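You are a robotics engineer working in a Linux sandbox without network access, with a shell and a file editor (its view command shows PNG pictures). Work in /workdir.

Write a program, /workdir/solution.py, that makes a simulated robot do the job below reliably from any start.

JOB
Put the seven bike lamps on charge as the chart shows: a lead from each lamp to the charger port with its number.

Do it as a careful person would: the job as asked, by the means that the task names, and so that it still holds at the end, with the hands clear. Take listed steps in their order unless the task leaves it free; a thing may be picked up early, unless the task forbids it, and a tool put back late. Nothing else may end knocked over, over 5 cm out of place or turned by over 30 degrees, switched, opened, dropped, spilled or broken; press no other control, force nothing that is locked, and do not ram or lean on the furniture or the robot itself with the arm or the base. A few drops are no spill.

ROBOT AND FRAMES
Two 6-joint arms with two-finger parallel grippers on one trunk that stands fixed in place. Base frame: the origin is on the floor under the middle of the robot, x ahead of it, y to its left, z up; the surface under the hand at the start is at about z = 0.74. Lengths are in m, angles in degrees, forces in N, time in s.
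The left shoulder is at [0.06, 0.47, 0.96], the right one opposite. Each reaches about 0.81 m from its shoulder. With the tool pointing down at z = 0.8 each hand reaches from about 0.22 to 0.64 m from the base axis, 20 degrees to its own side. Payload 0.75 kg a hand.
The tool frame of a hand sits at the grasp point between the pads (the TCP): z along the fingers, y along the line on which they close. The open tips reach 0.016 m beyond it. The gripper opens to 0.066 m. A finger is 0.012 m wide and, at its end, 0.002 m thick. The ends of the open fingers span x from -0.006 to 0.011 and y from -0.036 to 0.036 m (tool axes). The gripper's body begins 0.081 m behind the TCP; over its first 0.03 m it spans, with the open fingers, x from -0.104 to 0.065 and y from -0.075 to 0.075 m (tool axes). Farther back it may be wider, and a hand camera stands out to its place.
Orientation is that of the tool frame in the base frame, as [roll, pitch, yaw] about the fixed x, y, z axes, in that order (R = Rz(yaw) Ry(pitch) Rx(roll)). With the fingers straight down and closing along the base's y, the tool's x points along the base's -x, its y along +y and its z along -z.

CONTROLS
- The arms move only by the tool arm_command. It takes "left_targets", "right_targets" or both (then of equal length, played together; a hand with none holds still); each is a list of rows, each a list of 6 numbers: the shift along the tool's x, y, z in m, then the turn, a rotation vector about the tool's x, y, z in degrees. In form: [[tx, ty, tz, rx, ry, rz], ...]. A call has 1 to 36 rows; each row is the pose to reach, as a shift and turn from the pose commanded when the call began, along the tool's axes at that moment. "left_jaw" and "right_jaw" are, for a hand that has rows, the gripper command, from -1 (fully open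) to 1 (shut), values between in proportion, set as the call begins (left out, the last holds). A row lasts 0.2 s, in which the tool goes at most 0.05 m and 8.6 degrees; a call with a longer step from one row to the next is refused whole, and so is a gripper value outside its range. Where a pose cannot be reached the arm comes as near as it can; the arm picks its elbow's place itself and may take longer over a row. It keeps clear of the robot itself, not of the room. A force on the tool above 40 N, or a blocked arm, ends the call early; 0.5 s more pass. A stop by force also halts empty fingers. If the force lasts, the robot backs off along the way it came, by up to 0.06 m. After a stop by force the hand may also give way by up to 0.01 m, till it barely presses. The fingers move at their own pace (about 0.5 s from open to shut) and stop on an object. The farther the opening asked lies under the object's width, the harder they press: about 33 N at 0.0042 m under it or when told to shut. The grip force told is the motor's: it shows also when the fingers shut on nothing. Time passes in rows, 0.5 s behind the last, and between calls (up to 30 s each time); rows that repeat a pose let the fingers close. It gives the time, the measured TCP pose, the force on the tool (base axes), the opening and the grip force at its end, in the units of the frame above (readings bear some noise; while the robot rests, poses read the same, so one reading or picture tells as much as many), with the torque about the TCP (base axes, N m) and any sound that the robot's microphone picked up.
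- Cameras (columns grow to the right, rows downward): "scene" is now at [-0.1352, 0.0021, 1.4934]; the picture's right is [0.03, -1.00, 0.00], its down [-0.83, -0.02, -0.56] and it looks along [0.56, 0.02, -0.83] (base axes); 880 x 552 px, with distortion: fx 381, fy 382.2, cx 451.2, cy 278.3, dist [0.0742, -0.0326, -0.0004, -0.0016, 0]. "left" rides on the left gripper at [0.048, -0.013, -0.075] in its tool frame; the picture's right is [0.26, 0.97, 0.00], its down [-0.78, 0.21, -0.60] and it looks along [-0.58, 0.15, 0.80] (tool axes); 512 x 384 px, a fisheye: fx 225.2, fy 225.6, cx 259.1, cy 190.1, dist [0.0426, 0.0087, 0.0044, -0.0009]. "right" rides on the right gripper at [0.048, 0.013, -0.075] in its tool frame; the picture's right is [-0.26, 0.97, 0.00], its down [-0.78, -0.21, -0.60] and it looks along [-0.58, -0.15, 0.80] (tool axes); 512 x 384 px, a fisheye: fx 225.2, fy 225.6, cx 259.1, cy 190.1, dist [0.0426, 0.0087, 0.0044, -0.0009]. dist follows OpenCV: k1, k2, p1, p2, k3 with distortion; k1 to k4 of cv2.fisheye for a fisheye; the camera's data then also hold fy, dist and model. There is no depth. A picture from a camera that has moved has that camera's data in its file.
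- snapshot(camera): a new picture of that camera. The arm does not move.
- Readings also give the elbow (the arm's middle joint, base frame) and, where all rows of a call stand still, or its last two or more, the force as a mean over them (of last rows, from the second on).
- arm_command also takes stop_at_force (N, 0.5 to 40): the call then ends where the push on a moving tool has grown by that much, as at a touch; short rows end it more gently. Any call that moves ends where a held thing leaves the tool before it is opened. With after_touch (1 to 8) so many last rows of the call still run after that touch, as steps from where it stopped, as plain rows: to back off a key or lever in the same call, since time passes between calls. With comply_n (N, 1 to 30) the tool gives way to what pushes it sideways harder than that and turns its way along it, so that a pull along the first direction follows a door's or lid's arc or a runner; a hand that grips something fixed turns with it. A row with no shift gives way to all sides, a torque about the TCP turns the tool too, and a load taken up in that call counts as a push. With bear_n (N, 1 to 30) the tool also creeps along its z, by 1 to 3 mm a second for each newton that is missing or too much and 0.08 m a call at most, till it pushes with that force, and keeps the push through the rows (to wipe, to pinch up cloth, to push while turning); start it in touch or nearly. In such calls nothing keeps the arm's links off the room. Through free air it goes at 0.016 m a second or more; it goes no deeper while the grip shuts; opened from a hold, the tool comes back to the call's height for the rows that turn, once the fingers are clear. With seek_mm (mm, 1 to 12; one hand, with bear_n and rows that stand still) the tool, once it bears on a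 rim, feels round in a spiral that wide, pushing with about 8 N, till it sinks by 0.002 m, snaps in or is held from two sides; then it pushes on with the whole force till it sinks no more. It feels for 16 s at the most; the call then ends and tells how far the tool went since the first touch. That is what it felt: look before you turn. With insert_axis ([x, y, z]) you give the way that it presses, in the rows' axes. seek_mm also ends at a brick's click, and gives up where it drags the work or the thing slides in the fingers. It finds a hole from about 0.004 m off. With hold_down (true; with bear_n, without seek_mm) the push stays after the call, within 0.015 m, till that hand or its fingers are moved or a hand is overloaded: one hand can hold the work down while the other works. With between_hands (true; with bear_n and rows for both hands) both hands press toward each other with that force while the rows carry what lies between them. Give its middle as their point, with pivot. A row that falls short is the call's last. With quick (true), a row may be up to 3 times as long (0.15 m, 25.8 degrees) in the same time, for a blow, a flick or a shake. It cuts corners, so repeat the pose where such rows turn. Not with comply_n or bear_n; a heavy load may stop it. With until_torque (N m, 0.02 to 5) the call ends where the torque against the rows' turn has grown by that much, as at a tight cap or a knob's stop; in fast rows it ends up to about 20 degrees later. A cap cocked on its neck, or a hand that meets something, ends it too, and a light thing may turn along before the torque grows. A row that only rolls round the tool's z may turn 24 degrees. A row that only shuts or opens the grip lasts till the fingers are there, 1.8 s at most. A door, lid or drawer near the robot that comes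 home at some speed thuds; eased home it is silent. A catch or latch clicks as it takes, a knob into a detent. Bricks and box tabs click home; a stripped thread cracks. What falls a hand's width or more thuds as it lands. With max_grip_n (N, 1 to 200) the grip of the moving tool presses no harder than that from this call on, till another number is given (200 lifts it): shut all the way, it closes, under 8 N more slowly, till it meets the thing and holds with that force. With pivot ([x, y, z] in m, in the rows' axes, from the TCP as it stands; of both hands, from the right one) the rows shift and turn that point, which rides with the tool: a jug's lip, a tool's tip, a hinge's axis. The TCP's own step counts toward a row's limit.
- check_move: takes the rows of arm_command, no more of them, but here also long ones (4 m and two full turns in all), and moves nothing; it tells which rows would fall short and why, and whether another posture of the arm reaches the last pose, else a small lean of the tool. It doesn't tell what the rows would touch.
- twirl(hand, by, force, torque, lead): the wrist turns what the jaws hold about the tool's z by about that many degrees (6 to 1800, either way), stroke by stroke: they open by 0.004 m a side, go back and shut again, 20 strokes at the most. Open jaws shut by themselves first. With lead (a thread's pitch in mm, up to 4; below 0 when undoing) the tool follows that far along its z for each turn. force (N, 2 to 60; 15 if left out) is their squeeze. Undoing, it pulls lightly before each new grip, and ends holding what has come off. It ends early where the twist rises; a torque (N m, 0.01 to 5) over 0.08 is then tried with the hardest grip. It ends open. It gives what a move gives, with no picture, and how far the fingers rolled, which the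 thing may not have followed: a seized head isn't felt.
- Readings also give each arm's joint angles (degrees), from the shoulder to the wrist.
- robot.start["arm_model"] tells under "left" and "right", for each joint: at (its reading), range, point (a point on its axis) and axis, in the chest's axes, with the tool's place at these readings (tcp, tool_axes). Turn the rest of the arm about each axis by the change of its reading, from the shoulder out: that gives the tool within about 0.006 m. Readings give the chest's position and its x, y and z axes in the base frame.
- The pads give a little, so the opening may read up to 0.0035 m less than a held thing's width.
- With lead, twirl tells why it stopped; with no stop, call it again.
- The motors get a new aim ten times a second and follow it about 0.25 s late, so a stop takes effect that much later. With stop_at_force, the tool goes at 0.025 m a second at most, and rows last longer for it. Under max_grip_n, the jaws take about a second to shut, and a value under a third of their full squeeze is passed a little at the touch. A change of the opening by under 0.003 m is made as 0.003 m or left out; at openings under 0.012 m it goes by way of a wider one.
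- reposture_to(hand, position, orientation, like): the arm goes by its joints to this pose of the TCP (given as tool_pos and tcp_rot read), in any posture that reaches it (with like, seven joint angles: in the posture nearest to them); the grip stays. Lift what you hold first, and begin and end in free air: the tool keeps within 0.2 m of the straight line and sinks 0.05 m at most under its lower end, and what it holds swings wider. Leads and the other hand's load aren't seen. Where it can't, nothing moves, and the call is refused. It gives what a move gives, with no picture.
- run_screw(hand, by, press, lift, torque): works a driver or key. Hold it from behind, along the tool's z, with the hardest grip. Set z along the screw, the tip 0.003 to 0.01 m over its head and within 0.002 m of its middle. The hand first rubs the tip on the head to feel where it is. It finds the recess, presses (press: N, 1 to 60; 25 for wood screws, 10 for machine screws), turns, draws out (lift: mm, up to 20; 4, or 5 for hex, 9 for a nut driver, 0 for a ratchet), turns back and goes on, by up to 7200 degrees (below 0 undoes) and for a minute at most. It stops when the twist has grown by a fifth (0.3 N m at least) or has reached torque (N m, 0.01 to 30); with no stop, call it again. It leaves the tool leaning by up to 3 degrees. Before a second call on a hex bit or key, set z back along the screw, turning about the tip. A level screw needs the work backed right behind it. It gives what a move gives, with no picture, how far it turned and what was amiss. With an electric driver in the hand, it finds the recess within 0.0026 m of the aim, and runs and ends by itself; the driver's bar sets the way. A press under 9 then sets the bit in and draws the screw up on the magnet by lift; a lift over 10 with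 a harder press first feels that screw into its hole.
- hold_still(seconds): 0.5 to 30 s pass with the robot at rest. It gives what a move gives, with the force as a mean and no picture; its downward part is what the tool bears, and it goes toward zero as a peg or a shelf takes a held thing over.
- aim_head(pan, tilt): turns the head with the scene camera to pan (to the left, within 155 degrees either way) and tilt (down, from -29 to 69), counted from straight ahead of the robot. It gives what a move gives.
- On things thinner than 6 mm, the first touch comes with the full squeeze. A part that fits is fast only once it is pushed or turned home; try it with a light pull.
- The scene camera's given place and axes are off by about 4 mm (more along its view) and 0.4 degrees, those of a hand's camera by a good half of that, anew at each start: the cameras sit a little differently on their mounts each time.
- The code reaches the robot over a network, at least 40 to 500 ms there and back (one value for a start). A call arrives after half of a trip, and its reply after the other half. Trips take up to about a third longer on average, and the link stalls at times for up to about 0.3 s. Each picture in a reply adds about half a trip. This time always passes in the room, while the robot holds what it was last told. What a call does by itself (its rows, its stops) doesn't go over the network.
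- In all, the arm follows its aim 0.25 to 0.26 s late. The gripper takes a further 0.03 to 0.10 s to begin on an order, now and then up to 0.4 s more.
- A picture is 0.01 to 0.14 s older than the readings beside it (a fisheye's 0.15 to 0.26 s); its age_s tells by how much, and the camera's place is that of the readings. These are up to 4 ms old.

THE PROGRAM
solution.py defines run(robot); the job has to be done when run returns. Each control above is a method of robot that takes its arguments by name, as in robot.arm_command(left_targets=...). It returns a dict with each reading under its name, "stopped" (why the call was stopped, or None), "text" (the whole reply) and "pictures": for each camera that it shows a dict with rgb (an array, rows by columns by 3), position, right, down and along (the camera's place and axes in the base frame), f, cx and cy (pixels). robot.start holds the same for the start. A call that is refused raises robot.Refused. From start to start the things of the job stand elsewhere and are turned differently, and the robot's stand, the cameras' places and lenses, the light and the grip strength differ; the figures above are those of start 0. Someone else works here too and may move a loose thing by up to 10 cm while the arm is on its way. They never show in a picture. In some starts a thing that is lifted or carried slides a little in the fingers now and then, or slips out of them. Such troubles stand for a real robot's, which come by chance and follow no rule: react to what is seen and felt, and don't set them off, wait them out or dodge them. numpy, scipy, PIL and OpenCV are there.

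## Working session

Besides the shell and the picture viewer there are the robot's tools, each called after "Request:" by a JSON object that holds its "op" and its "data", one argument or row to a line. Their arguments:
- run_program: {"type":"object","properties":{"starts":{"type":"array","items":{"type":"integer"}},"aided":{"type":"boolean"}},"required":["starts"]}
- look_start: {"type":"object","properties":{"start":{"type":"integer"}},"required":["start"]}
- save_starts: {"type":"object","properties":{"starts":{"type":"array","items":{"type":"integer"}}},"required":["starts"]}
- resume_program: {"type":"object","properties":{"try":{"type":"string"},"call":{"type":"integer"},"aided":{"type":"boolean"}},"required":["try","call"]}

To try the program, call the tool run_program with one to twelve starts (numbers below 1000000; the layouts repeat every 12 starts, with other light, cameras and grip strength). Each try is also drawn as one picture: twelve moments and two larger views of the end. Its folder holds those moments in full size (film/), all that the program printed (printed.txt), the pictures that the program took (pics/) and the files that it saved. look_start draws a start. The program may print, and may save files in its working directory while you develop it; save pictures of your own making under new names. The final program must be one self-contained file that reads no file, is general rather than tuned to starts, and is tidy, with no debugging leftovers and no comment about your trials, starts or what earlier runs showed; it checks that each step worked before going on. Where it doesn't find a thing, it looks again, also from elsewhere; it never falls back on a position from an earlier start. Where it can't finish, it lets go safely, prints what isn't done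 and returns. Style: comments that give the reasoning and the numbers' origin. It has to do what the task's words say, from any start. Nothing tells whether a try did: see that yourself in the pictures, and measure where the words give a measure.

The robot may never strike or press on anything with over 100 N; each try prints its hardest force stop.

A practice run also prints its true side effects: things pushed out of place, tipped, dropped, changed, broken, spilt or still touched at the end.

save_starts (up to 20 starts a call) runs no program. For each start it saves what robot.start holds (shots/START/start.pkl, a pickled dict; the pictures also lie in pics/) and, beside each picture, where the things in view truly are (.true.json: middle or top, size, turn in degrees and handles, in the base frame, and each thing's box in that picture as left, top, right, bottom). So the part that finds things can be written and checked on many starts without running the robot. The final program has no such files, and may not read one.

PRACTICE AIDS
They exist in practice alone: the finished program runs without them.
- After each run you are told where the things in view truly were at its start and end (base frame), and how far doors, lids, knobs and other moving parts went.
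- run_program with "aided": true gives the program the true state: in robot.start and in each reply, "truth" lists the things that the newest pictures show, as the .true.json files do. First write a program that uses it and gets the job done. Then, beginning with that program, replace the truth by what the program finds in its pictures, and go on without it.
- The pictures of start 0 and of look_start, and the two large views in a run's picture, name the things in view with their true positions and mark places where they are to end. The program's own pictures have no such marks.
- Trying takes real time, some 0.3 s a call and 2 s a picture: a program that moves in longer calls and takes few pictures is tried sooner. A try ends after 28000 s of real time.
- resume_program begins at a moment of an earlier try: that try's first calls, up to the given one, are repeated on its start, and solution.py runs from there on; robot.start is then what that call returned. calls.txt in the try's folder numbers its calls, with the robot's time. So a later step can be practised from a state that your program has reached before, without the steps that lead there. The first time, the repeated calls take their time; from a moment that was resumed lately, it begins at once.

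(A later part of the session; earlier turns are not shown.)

```bash
cd /workdir; sed -n 331,650p src/8_job.py
```

```text
            return False
        toes = [5, 11, -1, 16, -14, -24, -35]
        toes = toes[plug.misses % 7:] + toes[:plug.misses % 7]
        grips = [grip._replace(toe=(toe - 10 * grip.backward) * MM, opening=kind.width + more * MM) for toe in toes for more in (14, 9, 5)]
        grip = self.clearest(camera, plug, grips)[0]
        if self.take(hand, plug, grip) is None:
            plug.misses += 1
            return False
        self.lay_down(hand, plug, grip, wish)
        return True

    # ---- plugging in
    def sight(self, hand, plug, held):
        """Where the plug sits in the fingers now, or None if it has left them. Black on black shows nothing new."""
        if hand.gap() < plug.kind.width - 4 * MM:
            return None
        camera = self.look(hand, skip=[plug.socket] if self.miss(hand, plug, held)[0] < 0.016 else []).placed(*hand.model.mount())
        fit = fit_held(camera, plug.kind, held, [1.2, 0.3, 0.5, 2.5, 0.7])
        for spread in ([3, 0.3, 1.5, 7, 1], [6, 0.3, 3, 15, 1]):
            if fit[1] < 0.68:
                wider = fit_held(camera, plug.kind, held, spread)
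                fit = wider if wider[1] > max(fit[1] + 0.04, 0.56) else fit
        held = fit[0] if fit[1] > 0.5 else held
        log('  see', self.miss(hand, plug, held) * 1000, hand.marks, 't', hand.reply['time'])  #DEV
        return held

    def miss(self, hand, plug, held):
        """From the plug's tip to the socket's mouth, in the station's axes."""
        p, R = hand.pose()
        return MARKS[plug.socket] - self.station.local(p + R @ tip_of(plug, held))

    def facing(self, plug, held, offset):
        """The tool's pose with the plug square to the station, its tip at `offset` (station's axes) from the socket."""
        R = self.station.R @ held[1].T
        return self.station.world(MARKS[plug.socket] + offset) - R @ tip_of(plug, held), R

    def offer(self, hand, plug, held, aim):
        """Bring the tip from the standoff to `aim`. Gives the plug's pose in the fingers, or None if it has left them."""
        def creep(back, gain):
            miss = self.miss(hand, plug, held) + aim
            hand.creep(self.station.R @ np.r_[miss[0] - back, gain * miss[1:]])
        hand.move(self.facing(plug, held, aim + [-0.034, 0, 0.004]), self.facing(plug, held, aim + [-0.022, 0, 0]), step=0.01)
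        held = self.sight(hand, plug, held)
        if held is None or np.isinf(hand.strain(*self.facing(plug, held, aim))):
            return None
        hand.move(self.facing(plug, held, aim + [-0.011, 0, 0]), step=0.003)
        creep(4 * MM, 0.8)
        creep(0, 0.6)
        held = self.sight(hand, plug, held)
        if held is not None and np.abs(self.miss(hand, plug, held) + aim).max() > 1.5 * MM:
            creep(0, 0.8)
            log('   again', self.miss(hand, plug, held) * 1000)  #DEV
        return held

    def entered(self, hand, plug, held):
        """On the rim the tip stays out and slides on sideways; in the socket it is held in line."""
        miss = self.miss(hand, plug, held)
        return miss[0] < -1.5 * MM and abs(miss[1]) < 1.5 * MM

    def push_home(self, hand, plug, held):
        inward, tip = self.station.inward, tip_of(plug, held)
        for force in (15, 23):
            t0 = hand.reply['time']  #DEV
            hand.bear(inward, force, rows=8)
            log('  BEAR', force, 'snap' if hand.snapped else 'no', self.miss(hand, plug, held) * 1000, hand.reply[hand.side + '_wrist_force'], '%.1fs' % (hand.reply['time'] - t0))  #DEV
            if hand.snapped or not self.entered(hand, plug, held):
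                break
        hand.unload(inward)
        for force in (18, 24):
            if not hand.snapped and self.entered(hand, plug, held):
                hand.press(tip, force * inward, 3 * MM * inward, rock=True)
                log('  press', force, True, self.miss(hand, plug, held) * 1000, hand.reply[hand.side + '_wrist_force'])  #DEV
        if not hand.reply['stopped']:
            hand.press(tip, 0 * inward, 0.01 * MM * inward)

    def withdraw(self, hand, plug, held):
        """Draw the tip clear of the socket, pulling harder only while it sticks."""
        for force in (1, 5, 9, 14, 20):
            if self.miss(hand, plug, held)[0] > 3 * MM:
                break
            hand.press(tip_of(plug, held), -force * self.station.inward, -8 * MM * self.station.inward)
            log('  pull', force, self.miss(hand, plug, held) * 1000)  #DEV

    def insert(self, hand, plug, held):
        """Carry the held plug to its socket and put it in. Gives whether it sits deep enough to be let go."""
        inward, standoff = self.station.inward, self.facing(plug, held, [-0.045, 0, 0.014])
        here, there = self.span((plug, plug.partner))
        if not self.carry(hand, plug, self.route(hand, plug, standoff, there + 0.31 * np.sign(here - there)) + [standoff]):
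            return False
        for aside, up in ((2.3, 0), (1.5, 0.8), (2.3, -0.8)):
            held = self.offer(hand, plug, held, np.array([-2, hand.sign * aside, up]) * MM)
            if held is None:
                return False
            t0 = hand.reply['time']  #DEV
            if VAR['probe']:
                hand.bear(inward, 6, rows=9)
                log('  PROBE', 'snap' if hand.snapped else 'no', self.miss(hand, plug, held) * 1000, hand.reply[hand.side + '_wrist_force'], '%.1fs' % (hand.reply['time'] - t0))  #DEV
            if not (hand.snapped or self.entered(hand, plug, held)):
                hand.bear(inward, 14, seek_mm=3)
                log('  SEEK', 'snap' if hand.snapped else 'no', self.miss(hand, plug, held) * 1000, '%.1fs' % (hand.reply['time'] - t0))  #DEV
            if hand.snapped or not self.entered(hand, plug, held):
                hand.unload(inward)
            else:
                self.push_home(hand, plug, held)
            if hand.snapped:
                return True
            held = self.sight(hand, plug, held)
            if held is None:
                return False
            if self.entered(hand, plug, held) and -self.miss(hand, plug, held)[0] > plug.kind.tongue - 5 * MM:
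                return True
            self.withdraw(hand, plug, held)
        return False

    def sitting(self, camera, plug):
        """The pose of the plug in its socket and how far it stands out, or None if the picture shows no plug there."""
        def pose(x):
            R = self.station.R @ turn('y', x[3]) @ turn('z', x[4])
            return self.station.world(MARKS[plug.socket] + [0, x[1] * MM, x[2] * MM]) - R[:, 0] * (BODY / 2 + x[0] * MM), R
        x, match = max((fit_plug(camera, plug.kind, pose, [out, 0, 0, -1, 0], [1.8, 1, 0.3, 1.5, 2], 10) for out in (1, 4.5)), key=lambda fit: fit[1])
        log('  sitting', plug.kind.name, plug.socket, 'match %.2f' % match, x)  #DEV
        return (pose(x), x[0] * MM) if match > 0.5 else None

    def empty(self, camera, socket):
        """Whether the picture shows the socket's bare mouth."""
        marks = dark_marks(camera, self.station, 0.006)
        near = np.linalg.norm(marks[:, :2] - camera.project(self.station.world(MARKS[socket])), axis=1) < 4
        return bool((near & (marks[:, 2] > 0.7 * MARK_SIZE[socket, 0])).any())

    def release(self, hand, plug):
        """Let go of a plug that is in its socket and lift the fingers straight off it."""
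        hand.grip(plug.kind.width + 7 * MM)
        p, R = hand.pose()
        hand.move((p + 0.02 * UP - 0.002 * self.station.inward, R), (p + 0.04 * UP, R), step=0.012)
        plug.place = np.r_[self.seat(plug.socket)[0][:2], self.station.heading]
        plug.snapped = hand.snapped

    def finish(self, hand, plug, grip):
        """From just over a plug left in its socket: see that it is home, else grip it afresh, free of any cant, and push."""
        for pushes_left in (3, 2, 1, 0):
            camera = self.look(hand, skip=[plug.socket])
            seen = self.sitting(camera, plug)
            if seen is None or (plug.snapped and seen[1] < 3.5 * MM):
                plug.seated = plug.snapped and (seen is not None or not self.empty(camera, plug.socket))
                break
            middle, axes = seen[0]
            p, R = grip_pose(middle - UP * plug.kind.height / 2, self.station.heading, grip)
            hand.move((p + 0.014 * UP, R), step=0.01)
            hand.move((p, R), step=0.004, free=False)
            hand.grip(0.0)
            hand.snapped = False
            p, R = hand.pose()
            held = R.T @ (middle - p) * [1, 0, 1], R.T @ axes
            log('  regrip gap %.1f' % (hand.gap() * 1000), held[0] * 1000)  #DEV
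            if not pushes_left:
                self.withdraw(hand, plug, held)
                self.back_out(hand, plug, grip)
                return
            self.push_home(hand, plug, held)
            self.release(hand, plug)
        self.rise(hand)

    def revisit(self, plug):
        hand = self.use(self.hand_for(plug.socket))
        lean = min((14, 20, 26), key=lambda lean: hand.strain(*self.holding(plug.socket, lean)))
        p, R = self.holding(plug.socket, lean)
        hand.move((p + 0.09 * UP, R), (p + 0.04 * UP, R), gap=plug.kind.width + 7 * MM)
        self.finish(hand, plug, Grip(7 * MM, plug.kind.width + 7 * MM, lean, False))

    def back_out(self, hand, plug, grip):
        plug.place = np.r_[hand.pose()[0][:2], self.station.heading]
        self.lay_down(hand, plug, grip)

    def find(self, plug):
        if not self.locate(plug):
            raise GiveUp(f'a {plug.kind.name} plug was not found again')

    def span(self, lead):
        return [self.seat(plug.socket)[0][1] for plug in lead]

    def move_to(self, plug, wish):
        for _ in range(3):
            self.find(plug)
            if np.linalg.norm(plug.place[:2] - wish) < 0.012 or self.shift(plug, wish):
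                return

    def make_room(self, lead):
        """Move aside the loose leads that this one would come to lie on, each without crossing its two ends the wrong way."""
        face = self.station.origin[0]
        for other in sorted(self.leads, key=lambda other: -other[0].kind.white - other[0].place[1]):
            waits = other[0].kind.white and not lead[0].kind.white
            span = [y for black in self.leads if not black[0].kind.white for y in self.span(black)] if waits else self.span(lead)
            if other is lead or any(plug.seated for plug in other) or max(covered(plug.place, span, face) for plug in other) < 0.008:
                continue
            y = np.mean([plug.place[1] for plug in other])
            stray = waits and y > min(span) + 0.08
            side = 1 if stray or y > np.mean(span) else -1
            inner, outer = sorted(other, key=lambda plug: side * MARKS[plug.socket, 1])
            stays = not stray and covered(inner.place, span, face) < 0
            edge = inner.place[1] if stays else side * (max(side * end for end in span) + (0.095 if stray else 0.035))
            log('ROOM', other[0].kind.name, 'stray' if stray else '', side, edge, [plug.place * [1e3, 1e3, 1] for plug in other])  #DEV
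            for plug, wish in ((outer, edge + side * 0.045), (inner, edge)):
                if side * (wish - plug.place[1]) > 0.012:
                    self.move_to(plug, np.array([face - 0.115 if stray else min(plug.place[0], face - 0.09), wish]))

    def connect(self, plug):
        kind, hand = plug.kind, self.hand_for(plug.socket)
        for attempt in range(8):
            log('== connect', kind.name, 'socket', plug.socket, 'attempt', attempt, 't', max(h.reply['time'] for h in self.hands), 'real', dev.real())  #DEV
            if dev.real() > LIMIT: raise dev.Stop()  #DEV
            if any(hand.popped for hand in self.hands):
                self.check()
            self.find(plug)
            cost, lean = self.lean_for(hand, kind, plug.place, plug.socket)
            log('lean', cost, lean)  #DEV
            if cost > 12:
                self.shift(plug)
                continue
            toe = 8 * MM - 0.025 * np.tan(np.radians(max(19 - lean, 0)))
            grips = [Grip(toe - back * MM, kind.width + more * MM, lean, False) for back in (0, 3, 6) for more in (14, 9, 5)]
            camera = self.hover(hand, plug, grips[0])
            if camera is None:
                continue
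            grip, in_the_way = self.clearest(camera, plug, grips)
            if in_the_way > 15 and (attempt % 3 < 2 or np.isinf(in_the_way)):
                self.shift(plug)
                continue
            held = self.take(hand, plug, grip)
            if held is None:
                plug.misses += 1
                if plug.misses % 2 == 0:
                    self.shift(plug)
            elif not kind.fits(hand.gap()):
                self.lay_down(hand, plug, grip)
            elif not self.insert(hand, plug, held):
                self.back_out(hand, plug, grip)
            else:
                self.release(hand, plug)
                self.finish(hand, plug, grip)
                if plug.seated:
                    self.robot.snapshot(camera='scene')  #DEV
                    return
        raise GiveUp(f'a {kind.name} plug would not go in')

    def check(self):
        """Look over all the plugs that were put in, and go back to any that does not plainly sit home."""
        log('CHECK')  #DEV
        for hand in self.hands:
            hand.popped = False
        due = sorted(self.seated(), key=lambda plug: plug.place[1])
        doubtful = []
        while due:
            x, y = due[0].place[:2]
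            camera = self.from_above(x - 0.02, y + 0.033, 0.13)
            while due and due[0].place[1] < y + 0.07:
                plug = due.pop(0)
                seen = self.sitting(camera, plug)
                if seen is None or seen[1] > 3.5 * MM:
                    doubtful.append(plug)
        for plug in doubtful:
            log('DOUBTFUL', plug.kind.name, plug.socket)  #DEV
            plug.seated, plug.dragged = False, True
            self.revisit(plug)

    def next_lead(self, tried):
        """Share the lamps out among the leads not yet begun, and give the lead to take now: black ones first."""
        begun = [lead for lead in self.leads if any(plug.seated for plug in lead)]
        queue = list(begun)
        for white, lamps in ((False, range(4)), (True, range(4, 7))):
            spans = {lamp: (self.seat(self.ports[lamp])[0][1], self.seat(7 + lamp)[0][1]) for lamp in lamps if all(end.socket != 7 + lamp for _, end in begun)}
            for lead, lamp in plan([lead for lead in self.leads if lead not in begun and lead[0].kind.white == white], spans, self.station.origin[0]):
                lead[0].socket, lead[1].socket = self.ports[lamp], 7 + lamp
                queue.append(lead)
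        log('plan', [(lead[0].kind.name[0], round(float(lead[0].place[1]), 2), int(lead[0].socket) + 1) for lead in queue[len(begun):]])  #DEV
        return next((lead for lead in queue if lead not in tried and not all(plug.seated for plug in lead)), None)

    def in_order(self, lead):
        """The loose ends of a lead in the order to put them in."""
        def cost(plug):
            aside = self.seat(plug.socket)[0][1] - plug.partner.place[1]
            crosses = aside * (MARKS[plug.socket, 1] - MARKS[plug.partner.socket, 1]) < 0
            return max(0.09 - abs(aside), 0) / 0.03 + max(abs(aside) - 0.26, 0) / 0.05 + 20 * (crosses and plug.kind.white) + 0.3 * (plug is lead[1])
        return sorted((plug for plug in lead if not plug.seated), key=cost)

    def work(self):
        self.find_station()
        self.survey()
        for _ in range(3):
            tried = []
            for lead in iter(lambda: self.next_lead(tried), None):
                tried.append(lead)
                try:
                    self.make_room(lead)
                    for plug in self.in_order(lead):
                        self.connect(plug)
                except GiveUp as reason:
                    print('Put off:', reason)
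                    log('PUT OFF', reason)  #DEV
            self.check()
            if len(self.seated()) == 14:
                return

def run(robot):
    robot = dev.begin(robot)  #DEV
    job = Job(robot)
    try:
        job.work()
    except GiveUp as reason:
        print('Not done:', reason)
    except dev.Stop: print('time cap')  #DEV
    print('seated', len(job.seated()), VAR, 'real', dev.real())  #DEV
    for hand in job.hands:
        hand.park()
    robot.snapshot(camera='scene')  #DEV
```

```bash
cd /workdir; cat src/1_geometry.py src/2_outlines.py src/3_station.py
```

```text
import collections
import copy
import functools
import itertools
import re
import types
import numpy as np
import cv2
from scipy.optimize import least_squares, linear_sum_assignment
from scipy.spatial.transform import Rotation

#DEVLIB
N = dev.start_number(); LIMIT = 7200  #DEV
VAR = dict(probe=N % 2 == 0)  #DEV
MM = 1e-3
TABLE = 0.74

# ---------------------------------------------------------------- geometry
def turn(axis, degrees):
    c, s = np.cos(np.radians(degrees)), np.sin(np.radians(degrees))
    return np.array({'x': [[1, 0, 0], [0, c, -s], [0, s, c]],
                     'y': [[c, 0, s], [0, 1, 0], [-s, 0, c]],
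                     'z': [[c, -s, 0], [s, c, 0], [0, 0, 1]]}[axis])

def from_rotvec(degrees):
    return cv2.Rodrigues(np.radians(np.asarray(degrees, float)))[0]

def to_rotvec(R):
    return Rotation.from_matrix(R).as_rotvec(degrees=True)

def attitude(heading, lean):
    return turn('z', heading) @ turn('y', -lean) @ np.diag([-1.0, 1.0, -1.0])

def between(poses, step, degrees):
    """Poses along the straight legs through `poses` (the first left out), no farther apart than given."""
    for (pa, Ra), (pb, Rb) in zip(poses, poses[1:]):
        swing = to_rotvec(Ra.T @ Rb)
        n = int(max(1, np.ceil(np.linalg.norm(pb - pa) / step), np.ceil(np.linalg.norm(swing) / degrees)))
        for i in range(1, n + 1):
            yield pa + (pb - pa) * i / n, Ra @ from_rotvec(swing * i / n)

def heading_vector(heading):
    return turn('z', heading)[:, 0]

def wrap(degrees):
    return (degrees + 180.0) % 360.0 - 180.0

UP = np.array([0.0, 0.0, 1.0])
SHOULDER = {'left': np.array([0.06, 0.47, 0.96]), 'right': np.array([0.06, -0.47, 0.96])}
UPPER_ARM, CRANK, FOREARM, WRIST = 0.306, 11.31, 0.300, 0.200

def forward(side, q):
    base = turn('z', q[0])
    elbow = SHOULDER[side] + base @ turn('y', q[1] + CRANK)[:, 2] * UPPER_ARM
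    fore = base @ turn('y', q[1] + q[2])
    R = fore @ turn('z', q[3]) @ turn('y', q[4]) @ turn('z', q[5])
    return elbow + fore[:, 2] * FOREARM + R[:, 2] * WRIST, R

def inverse(side, p, R):
    w = p - R[:, 2] * WRIST - SHOULDER[side]
    azimuth = np.degrees(np.arctan2(w[1], w[0]))
    e = np.arccos(np.clip((w @ w - UPPER_ARM ** 2 - FOREARM ** 2) / (2 * UPPER_ARM * FOREARM), -1, 1))
    s = np.arctan2(np.hypot(w[0], w[1]), w[2]) - np.arctan2(FOREARM * np.sin(e), UPPER_ARM + FOREARM * np.cos(e))
    e, s = np.degrees(e), np.degrees(s)
    M = (turn('z', azimuth) @ turn('y', s + e)).T @ R
    wrist = np.degrees([np.arctan2(M[1, 2], M[0, 2]), np.arccos(np.clip(M[2, 2], -1, 1)), np.arctan2(M[2, 1], -M[2, 0])])
    return np.r_[azimuth, s - CRANK, e + CRANK, wrist]

class Camera:
    def __init__(self, picture):
        self.rgb = picture['rgb']
        self.grey = self.rgb.astype(np.float32).mean(2)
        self.shade = {False: cv2.GaussianBlur(self.grey, (0, 0), 0.6), True: -cv2.GaussianBlur(self.rgb.min(2).astype(np.float32), (0, 0), 0.6)}
        self.brightest = np.percentile(-self.shade[True], 99.9)
        self.clear = np.ones_like(self.grey)
        self.p = np.array(picture['position'], float)
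        u, _, vt = np.linalg.svd(np.array([picture['right'], picture['down'], picture['along']], float).T)
        self.R = u @ vt
        self.f = np.array([picture['f'], picture['fy']])
        self.c = np.array([picture['cx'], picture['cy']])
        self.k = np.array(picture['dist'], float)
        self.fisheye = picture['model'] == 'fisheye'

    def placed(self, p, R):
        other = copy.copy(self)
        other.p, other.R = p, R
        return other

    def _lens(self, X):
        k = self.k
        if self.fisheye:
            r = np.hypot(X[..., 0], X[..., 1]) + 1e-12
            t = np.arctan2(r, X[..., 2])
            t2 = t * t
            gain = t * (1 + t2 * (k[0] + t2 * (k[1] + t2 * (k[2] + t2 * k[3])))) / r
            return X[..., :2] * gain[..., None] * self.f + self.c
        x, y = X[..., 0] / X[..., 2], X[..., 1] / X[..., 2]
        r2 = np.minimum(x * x + y * y, 2.2)
        gain = 1 + r2 * (k[0] + r2 * (k[1] + r2 * k[4]))
        return np.stack([x * gain + 2 * k[2] * x * y + k[3] * (r2 + 2 * x * x),
                         y * gain + k[2] * (r2 + 2 * y * y) + 2 * k[3] * x * y], -1) * self.f + self.c

    def project(self, P):
        return self._lens((np.asarray(P, float) - self.p) @ self.R)

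    def rays(self, uv):
        uv = np.asarray(uv, float)
        m, k = (uv - self.c) / self.f, self.k
        if self.fisheye:
            d = np.linalg.norm(m, axis=-1) + 1e-12
            t = d
            for _ in range(10):
                t2 = t * t
                t = d / (1 + t2 * (k[0] + t2 * (k[1] + t2 * (k[2] + t2 * k[3]))))
            v = np.concatenate([m * (np.sin(t) / d)[..., None], np.cos(t)[..., None]], -1)
        else:
            v = np.concatenate([m, np.ones_like(m[..., :1])], -1)
            for _ in range(10):
                v[..., :2] += (uv - self._lens(v)) / self.f
        return v @ self.R.T

    def on_plane(self, uv, point, normal):
        v = self.rays(uv)
        return self.p + v * (((point - self.p) @ normal) / (v @ normal))[..., None]

    def sample(self, P, image=None, outside=0):
        uv = self.project(P).astype(np.float32)
        return cv2.remap(self.grey if image is None else image, uv[..., 0], uv[..., 1], cv2.INTER_LINEAR, borderValue=outside)

# ---------------------------------------------------------------- outlines
def silhouette(camera, solids, p, R):
    """Points along the outline of a union of convex solids: (model points, outward normals in the picture, solid's index)."""
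    hulls = []
    for cloud in solids:
        uv = camera.project(p + cloud @ R.T)
        ring = cv2.convexHull(uv.astype(np.float32), returnPoints=False)[:, 0]
        ring = np.r_[ring, ring[0]]
        side = np.diff(uv[ring], axis=0)
        length = np.linalg.norm(side, axis=1) + 1e-9
        hulls.append((cloud[ring], uv[ring], np.stack([side[:, 1], -side[:, 0]], 1) / length[:, None], np.r_[0, np.cumsum(length)]))
    spacing = sum(h[3][-1] for h in hulls) / 110
    parts = []
    for k, (corners, uv, normals, run) in enumerate(hulls):
        s = np.arange(spacing / 2, run[-1], spacing)
        i = np.searchsorted(run, s) - 1
        t = ((s - run[i]) / (run[i + 1] - run[i]))[:, None]
        at = uv[i] + t * (uv[i + 1] - uv[i])
        free = np.ones(len(s), bool)
        for other in hulls[:k] + hulls[k + 1:]:
            free &= np.einsum('nma,ma->nm', at[:, None] - other[1][None, :-1], other[2]).max(1) > 0.8
        parts.append(((corners[i] + t * (corners[i + 1] - corners[i]))[free], normals[i][free], np.full(free.sum(), k)))
    return [np.concatenate(column) for column in zip(*parts)]

def fit_outline(camera, shade, outline, pose, guess, spread, rounds, faint, pull=0.01):
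    """Pose numbers for which the outline runs from low `shade` inside to high outside."""
    rng = np.random.default_rng(0)
    guess, spread = np.array(guess, float), np.array(spread, float)
    x, root = guess, np.diag(spread)
    for round_ in range(rounds):
        if round_ % 2 == 0:
            points, normals, weights = outline(*pose(x))
            def pixels(x):
                p, R = pose(x)
                return camera.project(p + points @ R.T)
            x0, base = x, pixels(x)
            slope = np.stack([(pixels(x + d) - base).ravel() for d in np.diag(spread) * 0.1]) / (0.1 * spread[:, None])
            near = np.round(base + 4 * normals).astype(int).clip(0, np.array(shade.shape[::-1]) - 1)
            level = faint(np.percentile(np.abs(shade[near[:, 1], near[:, 0]]), 65))
        tries = np.vstack([x, x + rng.standard_normal((400 if round_ < 2 else 150, len(x))) @ root])
        uv = base + ((tries - x0) @ slope).reshape(len(tries), -1, 2)
        reach = np.clip(0.6 * np.linalg.norm(root @ slope) / np.sqrt(2 * len(base)), 1.0, 3.0)
        inner, outer = (cv2.remap(shade, (uv + s * reach * normals).astype(np.float32), None, cv2.INTER_LINEAR) for s in (-1, 1))
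        edge = (outer - inner) / np.hypot(outer - inner, level)
        match = edge @ weights / weights.sum()
        best = np.argsort(pull * (((tries - guess) / spread) ** 2).sum(1) - match)[:20]
        rank = np.linspace(1, 0.1, 20) ** 2
        x = rank @ tries[best] / rank.sum()
        root = np.linalg.cholesky(np.cov(tries[best].T) * 1.3 + 0.1 * root.T @ root).T
    return x, match[best[0]]

def finger_outline(gap):
    t = np.linspace(0, 1, 14)[:, None]
    rear, front = np.array([8.1, gap / 2 / MM + 0.1, 16.5]), np.array([-1.8, gap / 2 / MM - 0.2, 15.9])
    corners = [rear + 25 * np.array([0.2, 0.43, -1]), rear, front, front + 25 * np.array([-0.34, 0.09, -1])]
    edges = [a + (b - a) * (0.08 + 0.84 * t) for a, b in zip(corners, corners[1:])]
    return [edge * [1, side, 1] * MM for side in (1, -1) for edge in edges]

def find_mount(camera, gap):
    """`camera` is given in tool axes. Its shift (mm, own axes) that puts the fingers where it sees them."""
    edges = finger_outline(gap)
    normals = []
    for k, edge in enumerate(edges):
        along = np.gradient(camera.project(edge), axis=0)
        normals.append((-1 if k < 3 else 1) * along[:, ::-1] * [1, -1] / np.linalg.norm(along, axis=1)[:, None])
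    points, normals = np.vstack(edges), np.vstack(normals)
    shift, match = fit_outline(camera, cv2.GaussianBlur(camera.grey, (0, 0), 0.7), lambda p, R: (points, normals, np.ones(len(points))),
                                  lambda x: (-camera.R @ x * MM, np.eye(3)), [0, 0, 0], [1.6, 1.6, 3.5], rounds=10, faint=lambda ground: 0.35 * ground + 2, pull=0.003)
    return camera.R @ shift, match

def finger_solids(gap):
    wedge = [(8.1, 0, 16.4), (-1.8, 0, 16), (8.1, 1, 16.4), (-1.8, 1, 16), (21, 4, -50), (21, 28, -50), (-24, 4, -50), (-24, 9, -50)]
    root = [(x, y, z) for x, z in ((20, -38), (26, -43), (29, -50), (29, -80), (-30, -80), (-22, -50)) for y in (5, 28)]
    return [(np.array(solid) + [0, gap / 2 / MM, 0]) * [1, side, 1] * MM for solid in (wedge, root) for side in (1, -1)]

def cover(camera, solids, p, R, grow):
    """The pixels that the solids hide, widened by `grow` pixels."""
    mask = np.zeros(camera.grey.shape, np.uint8)
    for cloud in solids:
        between = (cloud[:, None] + cloud[None]).reshape(-1, 3) / 2 if len(cloud) < 20 else cloud
        ring = cv2.convexHull(np.round(camera.project(p + between @ R.T) * 16).astype(np.int32))
        cv2.fillConvexPoly(mask, ring, 1, shift=4)
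    return cv2.dilate(mask, cv2.getStructuringElement(cv2.MORPH_ELLIPSE, (2 * grow + 1,) * 2))

def open_view(camera, gap):
    """1 where a hand's picture shows the room, 0 on its fingers and outside the fisheye's circle."""
    v, u = np.indices(camera.grey.shape)
    inside = np.hypot(u - camera.c[0], v - camera.c[1]) < 1.12 * camera.f[0]
    return (inside & (cover(camera, finger_solids(gap), np.zeros(3), np.eye(3), 1) == 0)).astype(np.float32)

# ---------------------------------------------------------------- station
PORT_Z, LAMP_Z = 30 * MM, 52 * MM
PORTS = np.array([[0, (3 - k) * 32 * MM, PORT_Z] for k in range(7)])
LAMPS = np.array([[0, y * MM, LAMP_Z] for y in (360, 300, 240, 180, -180, -240, -300)])
DIGITS = PORTS + np.array([[0, y, z] for y, z in ((.2, 18.7), (.5, 19), (-.5, 19.3), (-.5, 19.2), (.2, 19.6), (.4, 19.1), (-.2, 21.1))]) * MM
MARKS = np.vstack([PORTS, LAMPS, DIGITS])
MARK_SIZE = np.array([[13, 5.5]] * 7 + [[5.5, 5.5]] * 4 + [[9.5, 4]] * 3 + [[10, 14]] * 7) * MM

class Station:
    def __init__(self, x, y, heading):
        self.origin, self.heading = np.array([x, y, TABLE]), heading
        self.R = turn('z', heading)
        self.inward = self.R[:, 0]

    def world(self, local):
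        return self.origin + np.asarray(local, float) @ self.R.T

    def local(self, world):
        return (np.asarray(world, float) - self.origin) @ self.R

def dark_marks(camera, station, margin, step=0.5 * MM):
    Y, Z = np.meshgrid(np.arange(-0.33 - margin, 0.39 + margin, step), np.arange(0.016 - margin, 0.070 + margin, step))
    face = camera.sample(station.world(np.stack([np.zeros_like(Y), Y, Z], -1)))
    size = int(10 * MM / step) | 1
    ground = cv2.morphologyEx(face, cv2.MORPH_CLOSE, np.ones((size, size), np.uint8))
    shade = face / np.maximum(ground, 1)
    count, labels, stats, _ = cv2.connectedComponentsWithStats(((shade < 0.62) & (ground > 35)).astype(np.uint8))
    found = []
    for i in range(1, count):
        x, y, w, h, area = stats[i]
        if not (2 * MM < w * step < 19 * MM and 1.5 * MM < h * step < 21 * MM):
            continue
        box = np.s_[max(y - 5, 0):y + h + 5, max(x - 5, 0):x + w + 5]
        blob = (labels[box] == i).astype(np.uint8)
        rim = cv2.dilate(blob, np.ones((5, 5), np.uint8))
        ring = cv2.dilate(rim, np.ones((3, 3), np.uint8)) > rim
        if np.percentile(face[box][ring], 8) < 0.62 * np.median(ground[box][blob > 0]):
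            continue
        weight = rim * np.clip(0.85 - shade[box], 0, 0.5)
        centre = [0, (weight * Y[box]).sum() / weight.sum(), (weight * Z[box]).sum() / weight.sum()]
        found.append(np.r_[camera.project(station.world(centre)), w * step, h * step])
    return np.array(found).reshape(-1, 4)

def find_station(camera):
    X, Y = np.meshgrid(np.arange(0.36, 0.74, 2 * MM), np.arange(-0.55, 0.60, 2 * MM), indexing='ij')
    ground = cv2.morphologyEx(camera.grey, cv2.MORPH_CLOSE, np.ones((5, 5), np.uint8))
    shade = 1 - camera.grey / np.maximum(ground, 40)
    best = (-1e9,)
    for heading in np.arange(-15, 15.1, 1.0):
        probes = np.vstack([MARKS[:14], MARKS[:14] + [0, 10 * MM, 0], MARKS[:14] - [0, 10 * MM, 0], PORTS - [0, 0, 10 * MM]])
        probes[14:21, 1] += 6 * MM; probes[28:35, 1] -= 6 * MM
        weights = np.r_[np.ones(14), -0.5 * np.ones(28), -np.ones(7)]
        if heading == -15:
            layers = {z: camera.sample(np.stack([X, Y, np.full_like(X, TABLE + z)], -1), shade) for z in set(probes[:, 2])}
        score = np.zeros_like(X)
        for point, weight in zip(probes @ turn('z', heading).T, weights):
            shift = np.float32([[1, 0, -point[1] / (2 * MM)], [0, 1, -point[0] / (2 * MM)]])
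            score += weight * cv2.warpAffine(layers[point[2]], shift, X.shape[::-1])
        i = np.unravel_index(score.argmax(), score.shape)
        best = max(best, (score[i], X[i], Y[i], heading))
    smooth = cv2.GaussianBlur(shade, (0, 0), 0.6)
    fit = least_squares(lambda s: 1 - camera.sample(Station(*s).world(MARKS[None, :14]), smooth)[0].astype(float), best[1:],
                        diff_step=None, x_scale=[MM, MM, 0.2], jac=lambda s: np.stack([(
                            camera.sample(Station(*(s - d)).world(MARKS[None, :14]), smooth)[0] - camera.sample(Station(*(s + d)).world(MARKS[None, :14]), smooth)[0]) / (2 * d.sum()) for d in np.diag([MM, MM, 0.2])], 1).astype(float))
    return Station(*fit.x), best[0]

class Numbers:
    """Keeps the sharpest view of each lamp's label and each port's digit, and matches them."""
    def __init__(self, station):
        v, u = np.mgrid[23:-24:-1, 18:-19:-1] * 0.5 * MM
        labels = [lamp + np.stack([21 * MM + 1.37 * v, 1.37 * u, 14 * MM + 0 * u], -1) for lamp in LAMPS]
        digits = [port + np.stack([0 * u, u, 19.3 * MM + v], -1)[6:-6, 6:-6] for port in PORTS]
        self.grids = [station.world(grid) for grid in labels + digits]
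        self.patches, self.sharpness = [None] * 14, np.zeros(14)

    def see(self, camera):
        for k, grid in enumerate(self.grids):
            a, b, c = camera.project(grid[[15, 16, 15], [12, 12, 13]])
            sharpness = np.linalg.svd([b - a, c - a])[1][1]
            if sharpness > self.sharpness[k] and camera.sample(grid[4:-4, 5:-5], camera.clear).min() > 0.5:
                self.patches[k], self.sharpness[k] = cv2.GaussianBlur(camera.sample(grid), (0, 0), 1.0), sharpness

    def read(self):
        """The port of each lamp, and the lamps whose match is in doubt."""
        match = np.array([[0 if label is None or digit is None else cv2.matchTemplate(label, digit, cv2.TM_CCOEFF_NORMED).max()
                           for digit in self.patches[7:]] for label in self.patches[:7]])
        ports = linear_sum_assignment(-match)[1]
        self.match = match
        return ports, [k for k, port in enumerate(ports) if match[k, port] < max(0.75, match[k].max())]
```

```bash
cd /workdir; cat src/4_plugs.py src/5_model.py src/7_track.py
```

```text
# ---------------------------------------------------------------- plugs
def block(length, width, height, radius):
    a = np.radians([0, 30, 60, 90])
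    octant = np.array([[np.cos(u) * np.cos(v), np.sin(u) * np.cos(v), np.sin(v)] for v in a[:3] for u in a] + [[0, 0, 1]])
    signs = np.array(list(itertools.product((1, -1), repeat=3)))
    return (signs[:, None] * (np.array([length, width, height]) / 2 - radius + radius * octant)).reshape(-1, 3) * MM

def drum(*rings):
    a = np.radians(np.arange(0, 360, 15))
    return np.vstack([np.c_[np.full(len(a), x), d / 2 * np.cos(a), d / 2 * np.sin(a)] for x, d in rings]) * MM

BODY = 26 * MM

class Kind:
    def __init__(self, name, white, width, height, tongue):
        self.name, self.white = name, white
        self.width, self.height, self.tongue = width * MM, height * MM, tongue * MM
        self.wall = (2 if width == height else height / 2 - 1) * MM
        self.tip = np.array([BODY / 2 + self.tongue, 0, 0])
        body = drum((-13, width - 1), (-12.5, width), (12.5, width), (13, width - 1)) if width == height else block(26.4, width, height, 1.7)
        self.nose = block(2 * tongue, width * 0.67, 4.5, 0.5) + [BODY / 2, 0, 0]
        self.solids = [body, drum((-13, 7.6), (-23, 5.6)), drum((-23, 3.6), (-29, 3.6))]

    def fits(self, gap):
        """Whether the fingers' opening is that of this plug held flat by its sides; the pads give by 1.3 mm."""
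        return abs(gap + 1.3 * MM - self.width) < 0.9 * MM

BLACK_WIDE, ROUND = Kind('black wide', False, 18, 10, 9), Kind('round', False, 11.8, 11.8, 9.5)
WHITE_WIDE, SMALL = Kind('white wide', True, 18, 10, 9), Kind('small flat', True, 13, 9, 7)
KINDS = (BLACK_WIDE, ROUND, WHITE_WIDE, SMALL)

def lying(kind, place):
    return np.array([place[0], place[1], TABLE + kind.height / 2]), turn('z', place[2])

def faintness(camera, white, ground):
    """The step in brightness under which an edge counts for little: a shadow's slope, or noise."""
    return np.clip(0.4 * (camera.brightest - ground), 3, 0.09 * ground + 3) if white else 0.18 * ground + 2

def fit_plug(camera, kind, pose, guess, spread, rounds=7):
    """Pose numbers of a plug, and how well the picture bears its outline out (0 to 1)."""
    def outline(p, R):
        points, normals, _ = silhouette(camera, kind.solids, p, R)
        return points, normals, camera.sample((p + points @ R.T)[None], camera.clear)[0] + 1e-4
    return fit_outline(camera, camera.shade[kind.white], outline, pose, guess, spread, rounds, faint=functools.partial(faintness, camera, kind.white))

def fit_lying(camera, kind, place, spread=(3 * MM, 3 * MM, 9), rounds=7):
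    return fit_plug(camera, kind, functools.partial(lying, kind), place, spread, rounds)

def credit(camera, kind, place):
    """How sure it is that such a plug lies there (0 to 1)."""
    p, R = lying(kind, place)
    def look(local, image):
        return camera.sample((p + np.array(local, float) * MM @ R.T)[None], image)[0]
    rgb = np.median(look([(x, 0, 3) for x in range(-10, 11, 4)], camera.rgb), axis=0)
    around = [(30 * np.cos(a), 24 * np.sin(a), -5) for a in np.arange(0, 6.2, 0.2)]
    table = np.percentile(look(around, camera.grey)[look(around, camera.clear) > 0.5].tolist() or [0], 70)
    hidden = look([(x, y, 0) for x in (-29, 0, 22) for y in (-7, 7)], camera.clear).min() < 0.5
    if hidden or np.ptp(rgb) > 0.25 * rgb.max() + 12 or (rgb.mean() > table + 2) != kind.white:
        return 0.0
    points, normals, solid = silhouette(camera, kind.solids, p, R)
    uv, shade = camera.project(p + points @ R.T), camera.shade[kind.white]
    def level(at):
        return cv2.remap(shade, at[None].astype(np.float32), None, cv2.INTER_LINEAR)[0]
    nose = np.diff(camera.project(p + np.outer([0, kind.tongue + 2 * MM], R[:, 0])), axis=0)[0]
    facing, body, left = normals @ nose / np.linalg.norm(nose), solid == 0, points[:, 1] > 0
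    inner, outer = np.minimum(level(uv - 0.4 * normals), level(uv - 1.2 * normals)), level(uv + 1.2 * normals)
    outer = np.where(facing > 0.7, np.maximum(outer, level(uv + nose)), outer)
    edge = (outer - inner) / np.hypot(outer - inner, faintness(camera, kind.white, table))
    sides = body & (np.abs(facing) < 0.7)
    means = np.array([edge[part].mean() for part in (body & (facing > 0.7), body & (facing < -0.7), sides & left, sides & ~left, ~body) if part.sum() > 1])
    slant = np.linalg.norm((p - camera.p)[:2]) / (camera.p[2] - p[2])
    return 0.65 * means.mean() + 0.35 * means.min() - 0.3 * max(slant - 0.75, 0)

class TopView:
    """A hand's picture laid flat at the plugs' mid-height, on a grid in the base's x and y."""
    STEP, MARGIN, TILE = 1.4 * MM, 23, 50

    def __init__(self, camera, station):
        self.camera, span = camera, 1.1 * (camera.p[2] - TABLE)
        run = np.arange(-span - 0.11, span + 0.11, self.STEP)
        X, Y = np.meshgrid(camera.p[0] + run, camera.p[1] + run, indexing='ij')
        self.points = np.stack([X, Y, np.full_like(X, TABLE + 5 * MM)], -1)
        self.clear = camera.sample(self.points, camera.clear) > 0.99
        self.seen = (cv2.erode(self.clear.astype(np.uint8), np.ones((15, 15))) > 0) \
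            & (np.hypot(X - camera.p[0], Y - camera.p[1]) < span) & (station.local(self.points)[..., 0] < 0)

    def slopes(self, white):
        level = cv2.GaussianBlur(self.camera.sample(self.points, self.camera.shade[white]), (0, 0), 0.6)
        slope = np.stack(np.gradient(level), -1) * 2.2 * self.clear[..., None]
        return slope / np.hypot(np.linalg.norm(slope, axis=2), faintness(self.camera, white, cv2.blur(np.abs(level), (41, 41))))[..., None]

    def search(self, kind):
        """For each cell the best agreement of the slopes with the plug's outline, and the heading that gives it."""
        best, heading = np.zeros(self.seen.shape, np.float32), np.zeros(self.seen.shape)
        slopes, m, tile = self.slopes(kind.white), self.MARGIN, self.TILE
        from_above = types.SimpleNamespace(project=lambda P: P[:, :2] / MM)
        points, normals, solid = (column[::2] for column in silhouette(from_above, kind.solids, np.zeros(3), np.eye(3)))
        wall = np.where(solid == 0, kind.wall, 0)[:, None]
        compass = np.array([heading_vector(10 * k)[:2] for k in range(36)], np.float32)
        facing = (normals @ compass.T).argmax(1)
        rows, columns = np.nonzero(self.seen)
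        for i, j in itertools.product(range(rows.min(), rows.max(), tile), range(columns.min(), columns.max(), tile)):
            box = np.s_[i:i + tile, j:j + tile]
            if not self.seen[box].any():
                continue
            ray = self.points[i + tile // 2, j + tile // 2] - self.camera.p
            slant = -ray[:2] / ray[2]
            along = np.tensordot(compass, slopes[i - m:i + tile + m, j - m:j + tile + m], (1, 2))
            windows = np.lib.stride_tricks.sliding_window_view(along, (tile, tile), (1, 2))
            scores = []
            for k in range(36):
                out = (facing + k) % 36
                at = points[:, :2] @ turn('z', 10 * k)[:2, :2].T + np.sign(compass[out] @ slant)[:, None] * wall * slant
                scores.append(windows[(out, *np.round(at / self.STEP + m).astype(int).T)].mean(0))
            best[box], heading[box] = np.max(scores, 0), 10 * np.argmax(scores, 0)
        return best * self.seen, heading

def find_plugs(camera, station, kinds=KINDS):
    """The plugs that lie on the table in a hand's picture: (kind, [x, y, heading], credit)."""
    top, found = TopView(camera, station), []
    for kind in kinds if top.seen.any() else ():
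        best, heading = top.search(kind)
        for i, j in np.argwhere((best > 0.4) & (best == cv2.dilate(best, np.ones((11, 11))))):
            place = [*top.points[i, j, :2], heading[i, j]]
            if credit(camera, kind, place) > 0.25:
                place, _ = fit_lying(camera, kind, place, (MM, MM, 4), 4)
                found.append((kind, np.r_[place[:2], wrap(place[2])], credit(camera, kind, place)))
    return distinct([one for one in found if one[2] > 0.5])

def distinct(found):
    kept = []
    for one in sorted(found, key=lambda one: -one[2] - 8 * one[0].width):
        if all(np.linalg.norm(one[1][:2] - other[1][:2]) > 11 * MM for other in kept):
            kept.append(one)
    return kept

def fit_held(camera, kind, held, spread):
    """`camera` and the plug's pose `held` are in tool axes. Spread: along, across, up (mm), pitch, yaw."""
    def pose(x):
        return held[0] + held[1] @ x[:3] * MM, held[1] @ turn('y', x[3]) @ turn('z', x[4])
    x, match = fit_plug(camera, kind, pose, np.zeros(5), spread, 10)
    log('   held', kind.name, 'match %.2f' % match, x)  #DEV
    return pose(x), match

def clutter(camera):
    """1 on the pixels that are blacker or whiter than the table round them: cables and plugs."""
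    level, weight = -camera.shade[True], camera.clear + 1e-6
    filled = np.where(camera.clear > 0.5, level, cv2.blur(level * weight, (61, 61)) / cv2.blur(weight, (61, 61)))
    ground = cv2.medianBlur(filled.clip(0, 255).astype(np.uint8), 61).astype(np.float32)
    ridge = cv2.morphologyEx(filled, cv2.MORPH_TOPHAT, np.ones((15, 15)))
    white = np.minimum(ridge, level - ground) > 1.2 * faintness(camera, True, ground) + 2
    return ((level < 0.55 * ground) | white).astype(np.float32) * camera.clear

# ---------------------------------------------------------------- arm calibration
class ArmModel:
    SPREAD = np.r_[[1.5, 1.2, 1.5, 3, 2, 3], [2.5] * 3, [0.3] * 3, [5, 5, 1]]
    PLAY = np.array([0.12, 0.1, 0.15, 0.25, 0.25, 0.25])

    def __init__(self, side, start):
        self.side = side
        p, R = read_pose(start, side)
        camera = Camera(start['pictures'][side])
        self.mount_p, self.mount_R = R.T @ (camera.p - p), R.T @ camera.R
        self.x = np.zeros(21)
        self.P = np.diag(np.r_[self.SPREAD, self.PLAY] ** 2)

    def see_fingers(self, raw, gap):
        shift, match = find_mount(raw.placed(self.mount_p, self.mount_R), gap)
        if match > 0.5:
            self.x[6:9] = shift
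            self.P[6:9, 6:9] = np.eye(3) * 0.4 ** 2
        return match > 0.5

    def joints_of(self, camera):
        R = camera.R @ self.mount_R.T
        return inverse(self.side, camera.p - R @ self.mount_p, R)

    def tool(self, q, x=None):
        x = self.x if x is None else x
        p, R = forward(self.side, q + x[:6] + x[15:])
        return p + x[12:15] * MM, R

    def mount(self, x=None):
        x = self.x if x is None else x
        return self.mount_p + x[6:9] * MM, from_rotvec(x[9:12]) @ self.mount_R

    def camera(self, camera, q, x=None):
        (p, R), (mp, mR) = self.tool(q, x), self.mount(x)
        return camera.placed(p + R @ mp, R @ mR)

    def joints_for(self, p, R):
        return inverse(self.side, p - self.x[12:15] * MM, R) - self.x[:6] - self.x[15:]

    def moved(self, keep):
        self.x[15:] *= keep
        self.P[15:] *= keep
        self.P[:, 15:] *= keep
        self.P[15:, 15:] += np.diag(self.PLAY ** 2) * (1 - keep ** 2)

    def linearise(self, predict, x):
        base = predict(x)
        return base, np.stack([(predict(x + d) - base) / 0.01 for d in np.eye(21) * 0.01], -1)

    def update(self, predict, seen, noise):
        x, weight = self.x.copy(), np.ones(len(seen))
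        for i in range(5):
            base, J = self.linearise(predict, x)
            if i > 1:
                weight = 1 / (1 + (np.linalg.norm(seen - base, axis=1) / (2.5 * noise)) ** 2)
            H = J.reshape(-1, 21)
            K = np.linalg.solve(H @ self.P @ H.T + np.diag(np.repeat(noise ** 2 / weight, 2)), H @ self.P).T
            x = self.x + K @ ((seen - base).ravel() + H @ (x - self.x))
        return x, self.P - K @ H @ self.P, np.linalg.norm(seen - predict(x), axis=1)

    def register(self, raw, q, station, skip=(), least=1):
        use = np.array([i for i in range(len(MARKS)) if i not in skip])
        points = station.world(MARKS[use])
        base, J = self.linearise(lambda x: self.camera(raw, q, x).project(points), self.x)
        rough = np.sqrt(np.einsum('nai,ij,naj->n', J, self.P, J)).min() > 6
        found = dark_marks(self.camera(raw, q), station, 0.04 if rough else 0.006)
        if len(found) < least:
            return []
        fits = (np.abs(found[None, :, 2:] - MARK_SIZE[use, None]) < MARK_SIZE[use, None] * (0.4 if rough else 0.2) + 1.6 * MM).all(2)
        best = (0, [])
        spread = np.einsum('nai,ij,mbj->namb', J, self.P, J)
        for i, j in zip(*np.nonzero(fits)):
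            pairs, cost = self._grow(i, j, base, spread, found[:, :2], fits, 1.0 if rough else 0.35)
            best = max(best, (len(pairs) - cost / 14, pairs))
        if len(best[1]) < least:
            return []
        i, j = np.array(best[1]).T
        noise = np.where(use[i] >= 14, 0.4, 0.2)
        x, P, miss = self.update(lambda x: self.camera(raw, q, x).project(points[i]), found[j, :2], noise)
        good = miss < 4 * noise
        if good.sum() < max(least, 0.6 * len(i)):
            return []
        self.x, self.P = x, (P + P.T) / 2
        return sorted(use[i[good]].tolist())

    @staticmethod
    def _grow(i, j, base, spread, seen, fits, noise):
        n = len(base)
        at, C, fits = base.copy(), spread.reshape(2 * n, 2 * n).copy(), fits.copy()
        pairs, cost = [], 0.0
        while True:
            S = C.reshape(n, 2, n, 2)[np.arange(n), :, np.arange(n)] + noise ** 2 * np.eye(2)
            gap = seen[None] - at[:, None]
            d2 = np.einsum('nma,nab,nmb->nm', gap, np.linalg.inv(S), gap)
            if pairs:
                rank = np.where(fits & (d2 < 12), d2 + np.log(np.linalg.det(S))[:, None], np.inf)
                i, j = np.unravel_index(rank.argmin(), rank.shape)
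                if np.isinf(rank[i, j]):
                    return pairs, cost
            elif d2[i, j] > 20:
                return [], 0.0
            K = C[:, 2 * i:2 * i + 2] @ np.linalg.inv(S[i])
            at, C = at + (K @ gap[i, j]).reshape(n, 2), C - K @ C[2 * i:2 * i + 2]
            fits[i], fits[:, j] = False, False
            pairs.append((i, j))
            cost += d2[i, j]

def read_pose(reply, side):
    return np.array(reply[side + '_tool_pos'], float), Rotation.from_euler('xyz', reply[side + '_tcp_rot'], degrees=True).as_matrix()


# ---------------------------------------------------------------- which plug is which
class Plug:
    def __init__(self, kind, place):
        self.kind, self.place = kind, place
        self.partner = self.socket = None
        self.dragged = self.snapped = self.seated = False
        self.misses = 0
        self.roll, self.odd_gap = 40, 0

def apart(a, b):
    """How far a plug has moved between two places; a turn counts by what it moves its ends."""
    return np.linalg.norm(a[:2] - b[:2]) + 0.02 * np.radians(abs(wrap(a[2] - b[2])))

def doubt(credit):
    return 25 * max(0.78 - credit, 0)

def pair_up(found):
    """The leads as they were laid out, each with its two plugs side by side: [(wide, lamp end)], and whether all are sure."""
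    leads, sure = [], True
    for wide, end, count in ((BLACK_WIDE, ROUND, 4), (WHITE_WIDE, SMALL, 3)):
        wides, ends = (sorted((one for one in found if one[0] is kind), key=lambda one: -one[2])[:count + 2] for kind in (wide, end))
        cost = np.array([[apart(a[1], b[1]) / 0.015 + doubt(a[2]) + doubt(b[2]) for b in ends] for a in wides]).reshape(len(wides), len(ends))
        pairs = sorted(zip(*linear_sum_assignment(cost.clip(max=25))), key=lambda pair: cost[pair])[:count]
        sure &= len(pairs) == count and all(cost[pair] < 7 for pair in pairs)
        for i, j in pairs:
            a, b = Plug(*wides[i][:2]), Plug(*ends[j][:2])
            a.partner, b.partner = b, a
            leads.append((a, b))
    return leads, sure

def in_view(camera, plug):
    p, R = lying(plug.kind, plug.place)
    ends = p + np.outer([-0.03, 0, 0.025], R[:, 0])
    return np.linalg.norm((p - camera.p)[:2]) < 0.8 * (camera.p[2] - TABLE) and camera.sample(ends[None], camera.clear).min() > 0.5

def identify(plugs, found, cameras):
    """The likeliest match of the plugs on the table to those seen: {plug: (place, credit)}."""
    matched = {}
    for kind in KINDS:
        mine, seen = [plug for plug in plugs if plug.kind is kind], [one for one in found if one[0] is kind]
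        cost = np.full((len(mine), len(seen) + len(mine)), 1e3)
        for i, plug in enumerate(mine):
            for j, (_, place, credit) in enumerate(seen):
                d = apart(plug.place, place)
                moved = 1 + 1.2 * np.log1p(d / 0.01) + d / 0.1 if plug.dragged else 2 * np.log1p(d / 0.004) + d / 0.05
                cost[i, j] = moved + doubt(credit) - np.clip(50 * (credit - 0.62), 0, 10)
            cost[i, len(seen) + i] = 9 if any(in_view(camera, plug) for camera in cameras) else 1.5
        matched.update({mine[i]: seen[j][1:] for i, j in zip(*linear_sum_assignment(cost)) if j < len(seen)})
    return matched

def covered(place, span, face):
    """How far (above 0) a loose plug lies within the loop of a lead that is plugged in at the two y of `span`."""
    inside = min(place[1] - min(span), max(span) - place[1])
    return inside + 0.025 - 0.4 * max(face - 0.06 - place[0], 0)

def plan(leads, spans, face):
    """Leads of one colour in the order to take them, each with its lamp; `spans` holds each lamp's (y of port, y of lamp)."""
    def cost(lead, lamp, others, later):
        span, places = spans[lamp], [plug.place for other in others for plug in other]
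        depths = np.array([covered(place, span, face) for place in places])
        cramped = np.array([1 + (abs(place[1]) < abs(np.mean(span))) for place in places])
        barred = sum(min(span) < y < max(span) for other in later for y in spans[other])
        ways = np.abs([plug.place[1] - y for plug, y in zip(lead, span)]).clip(max=0.3)
        return (cramped * np.clip(depths / 0.02, 0, 1)) @ (1 + depths / 0.1) + 0.2 * barred + 10 * ways @ ways + 1.5 * len(others) * (ways.max() == 0.3)

    @functools.cache
    def best(leads, lamps):
        ways = [(cost(lead, lamp, leads - {lead}, lamps - {lamp}), (lead, lamp), best(leads - {lead}, lamps - {lamp})) for lead in leads for lamp in lamps]
        return min(((now + later, [step] + steps) for now, step, (later, steps) in ways), key=lambda way: way[0], default=(0, []))
    return best(frozenset(leads), frozenset(spans))[1]
```

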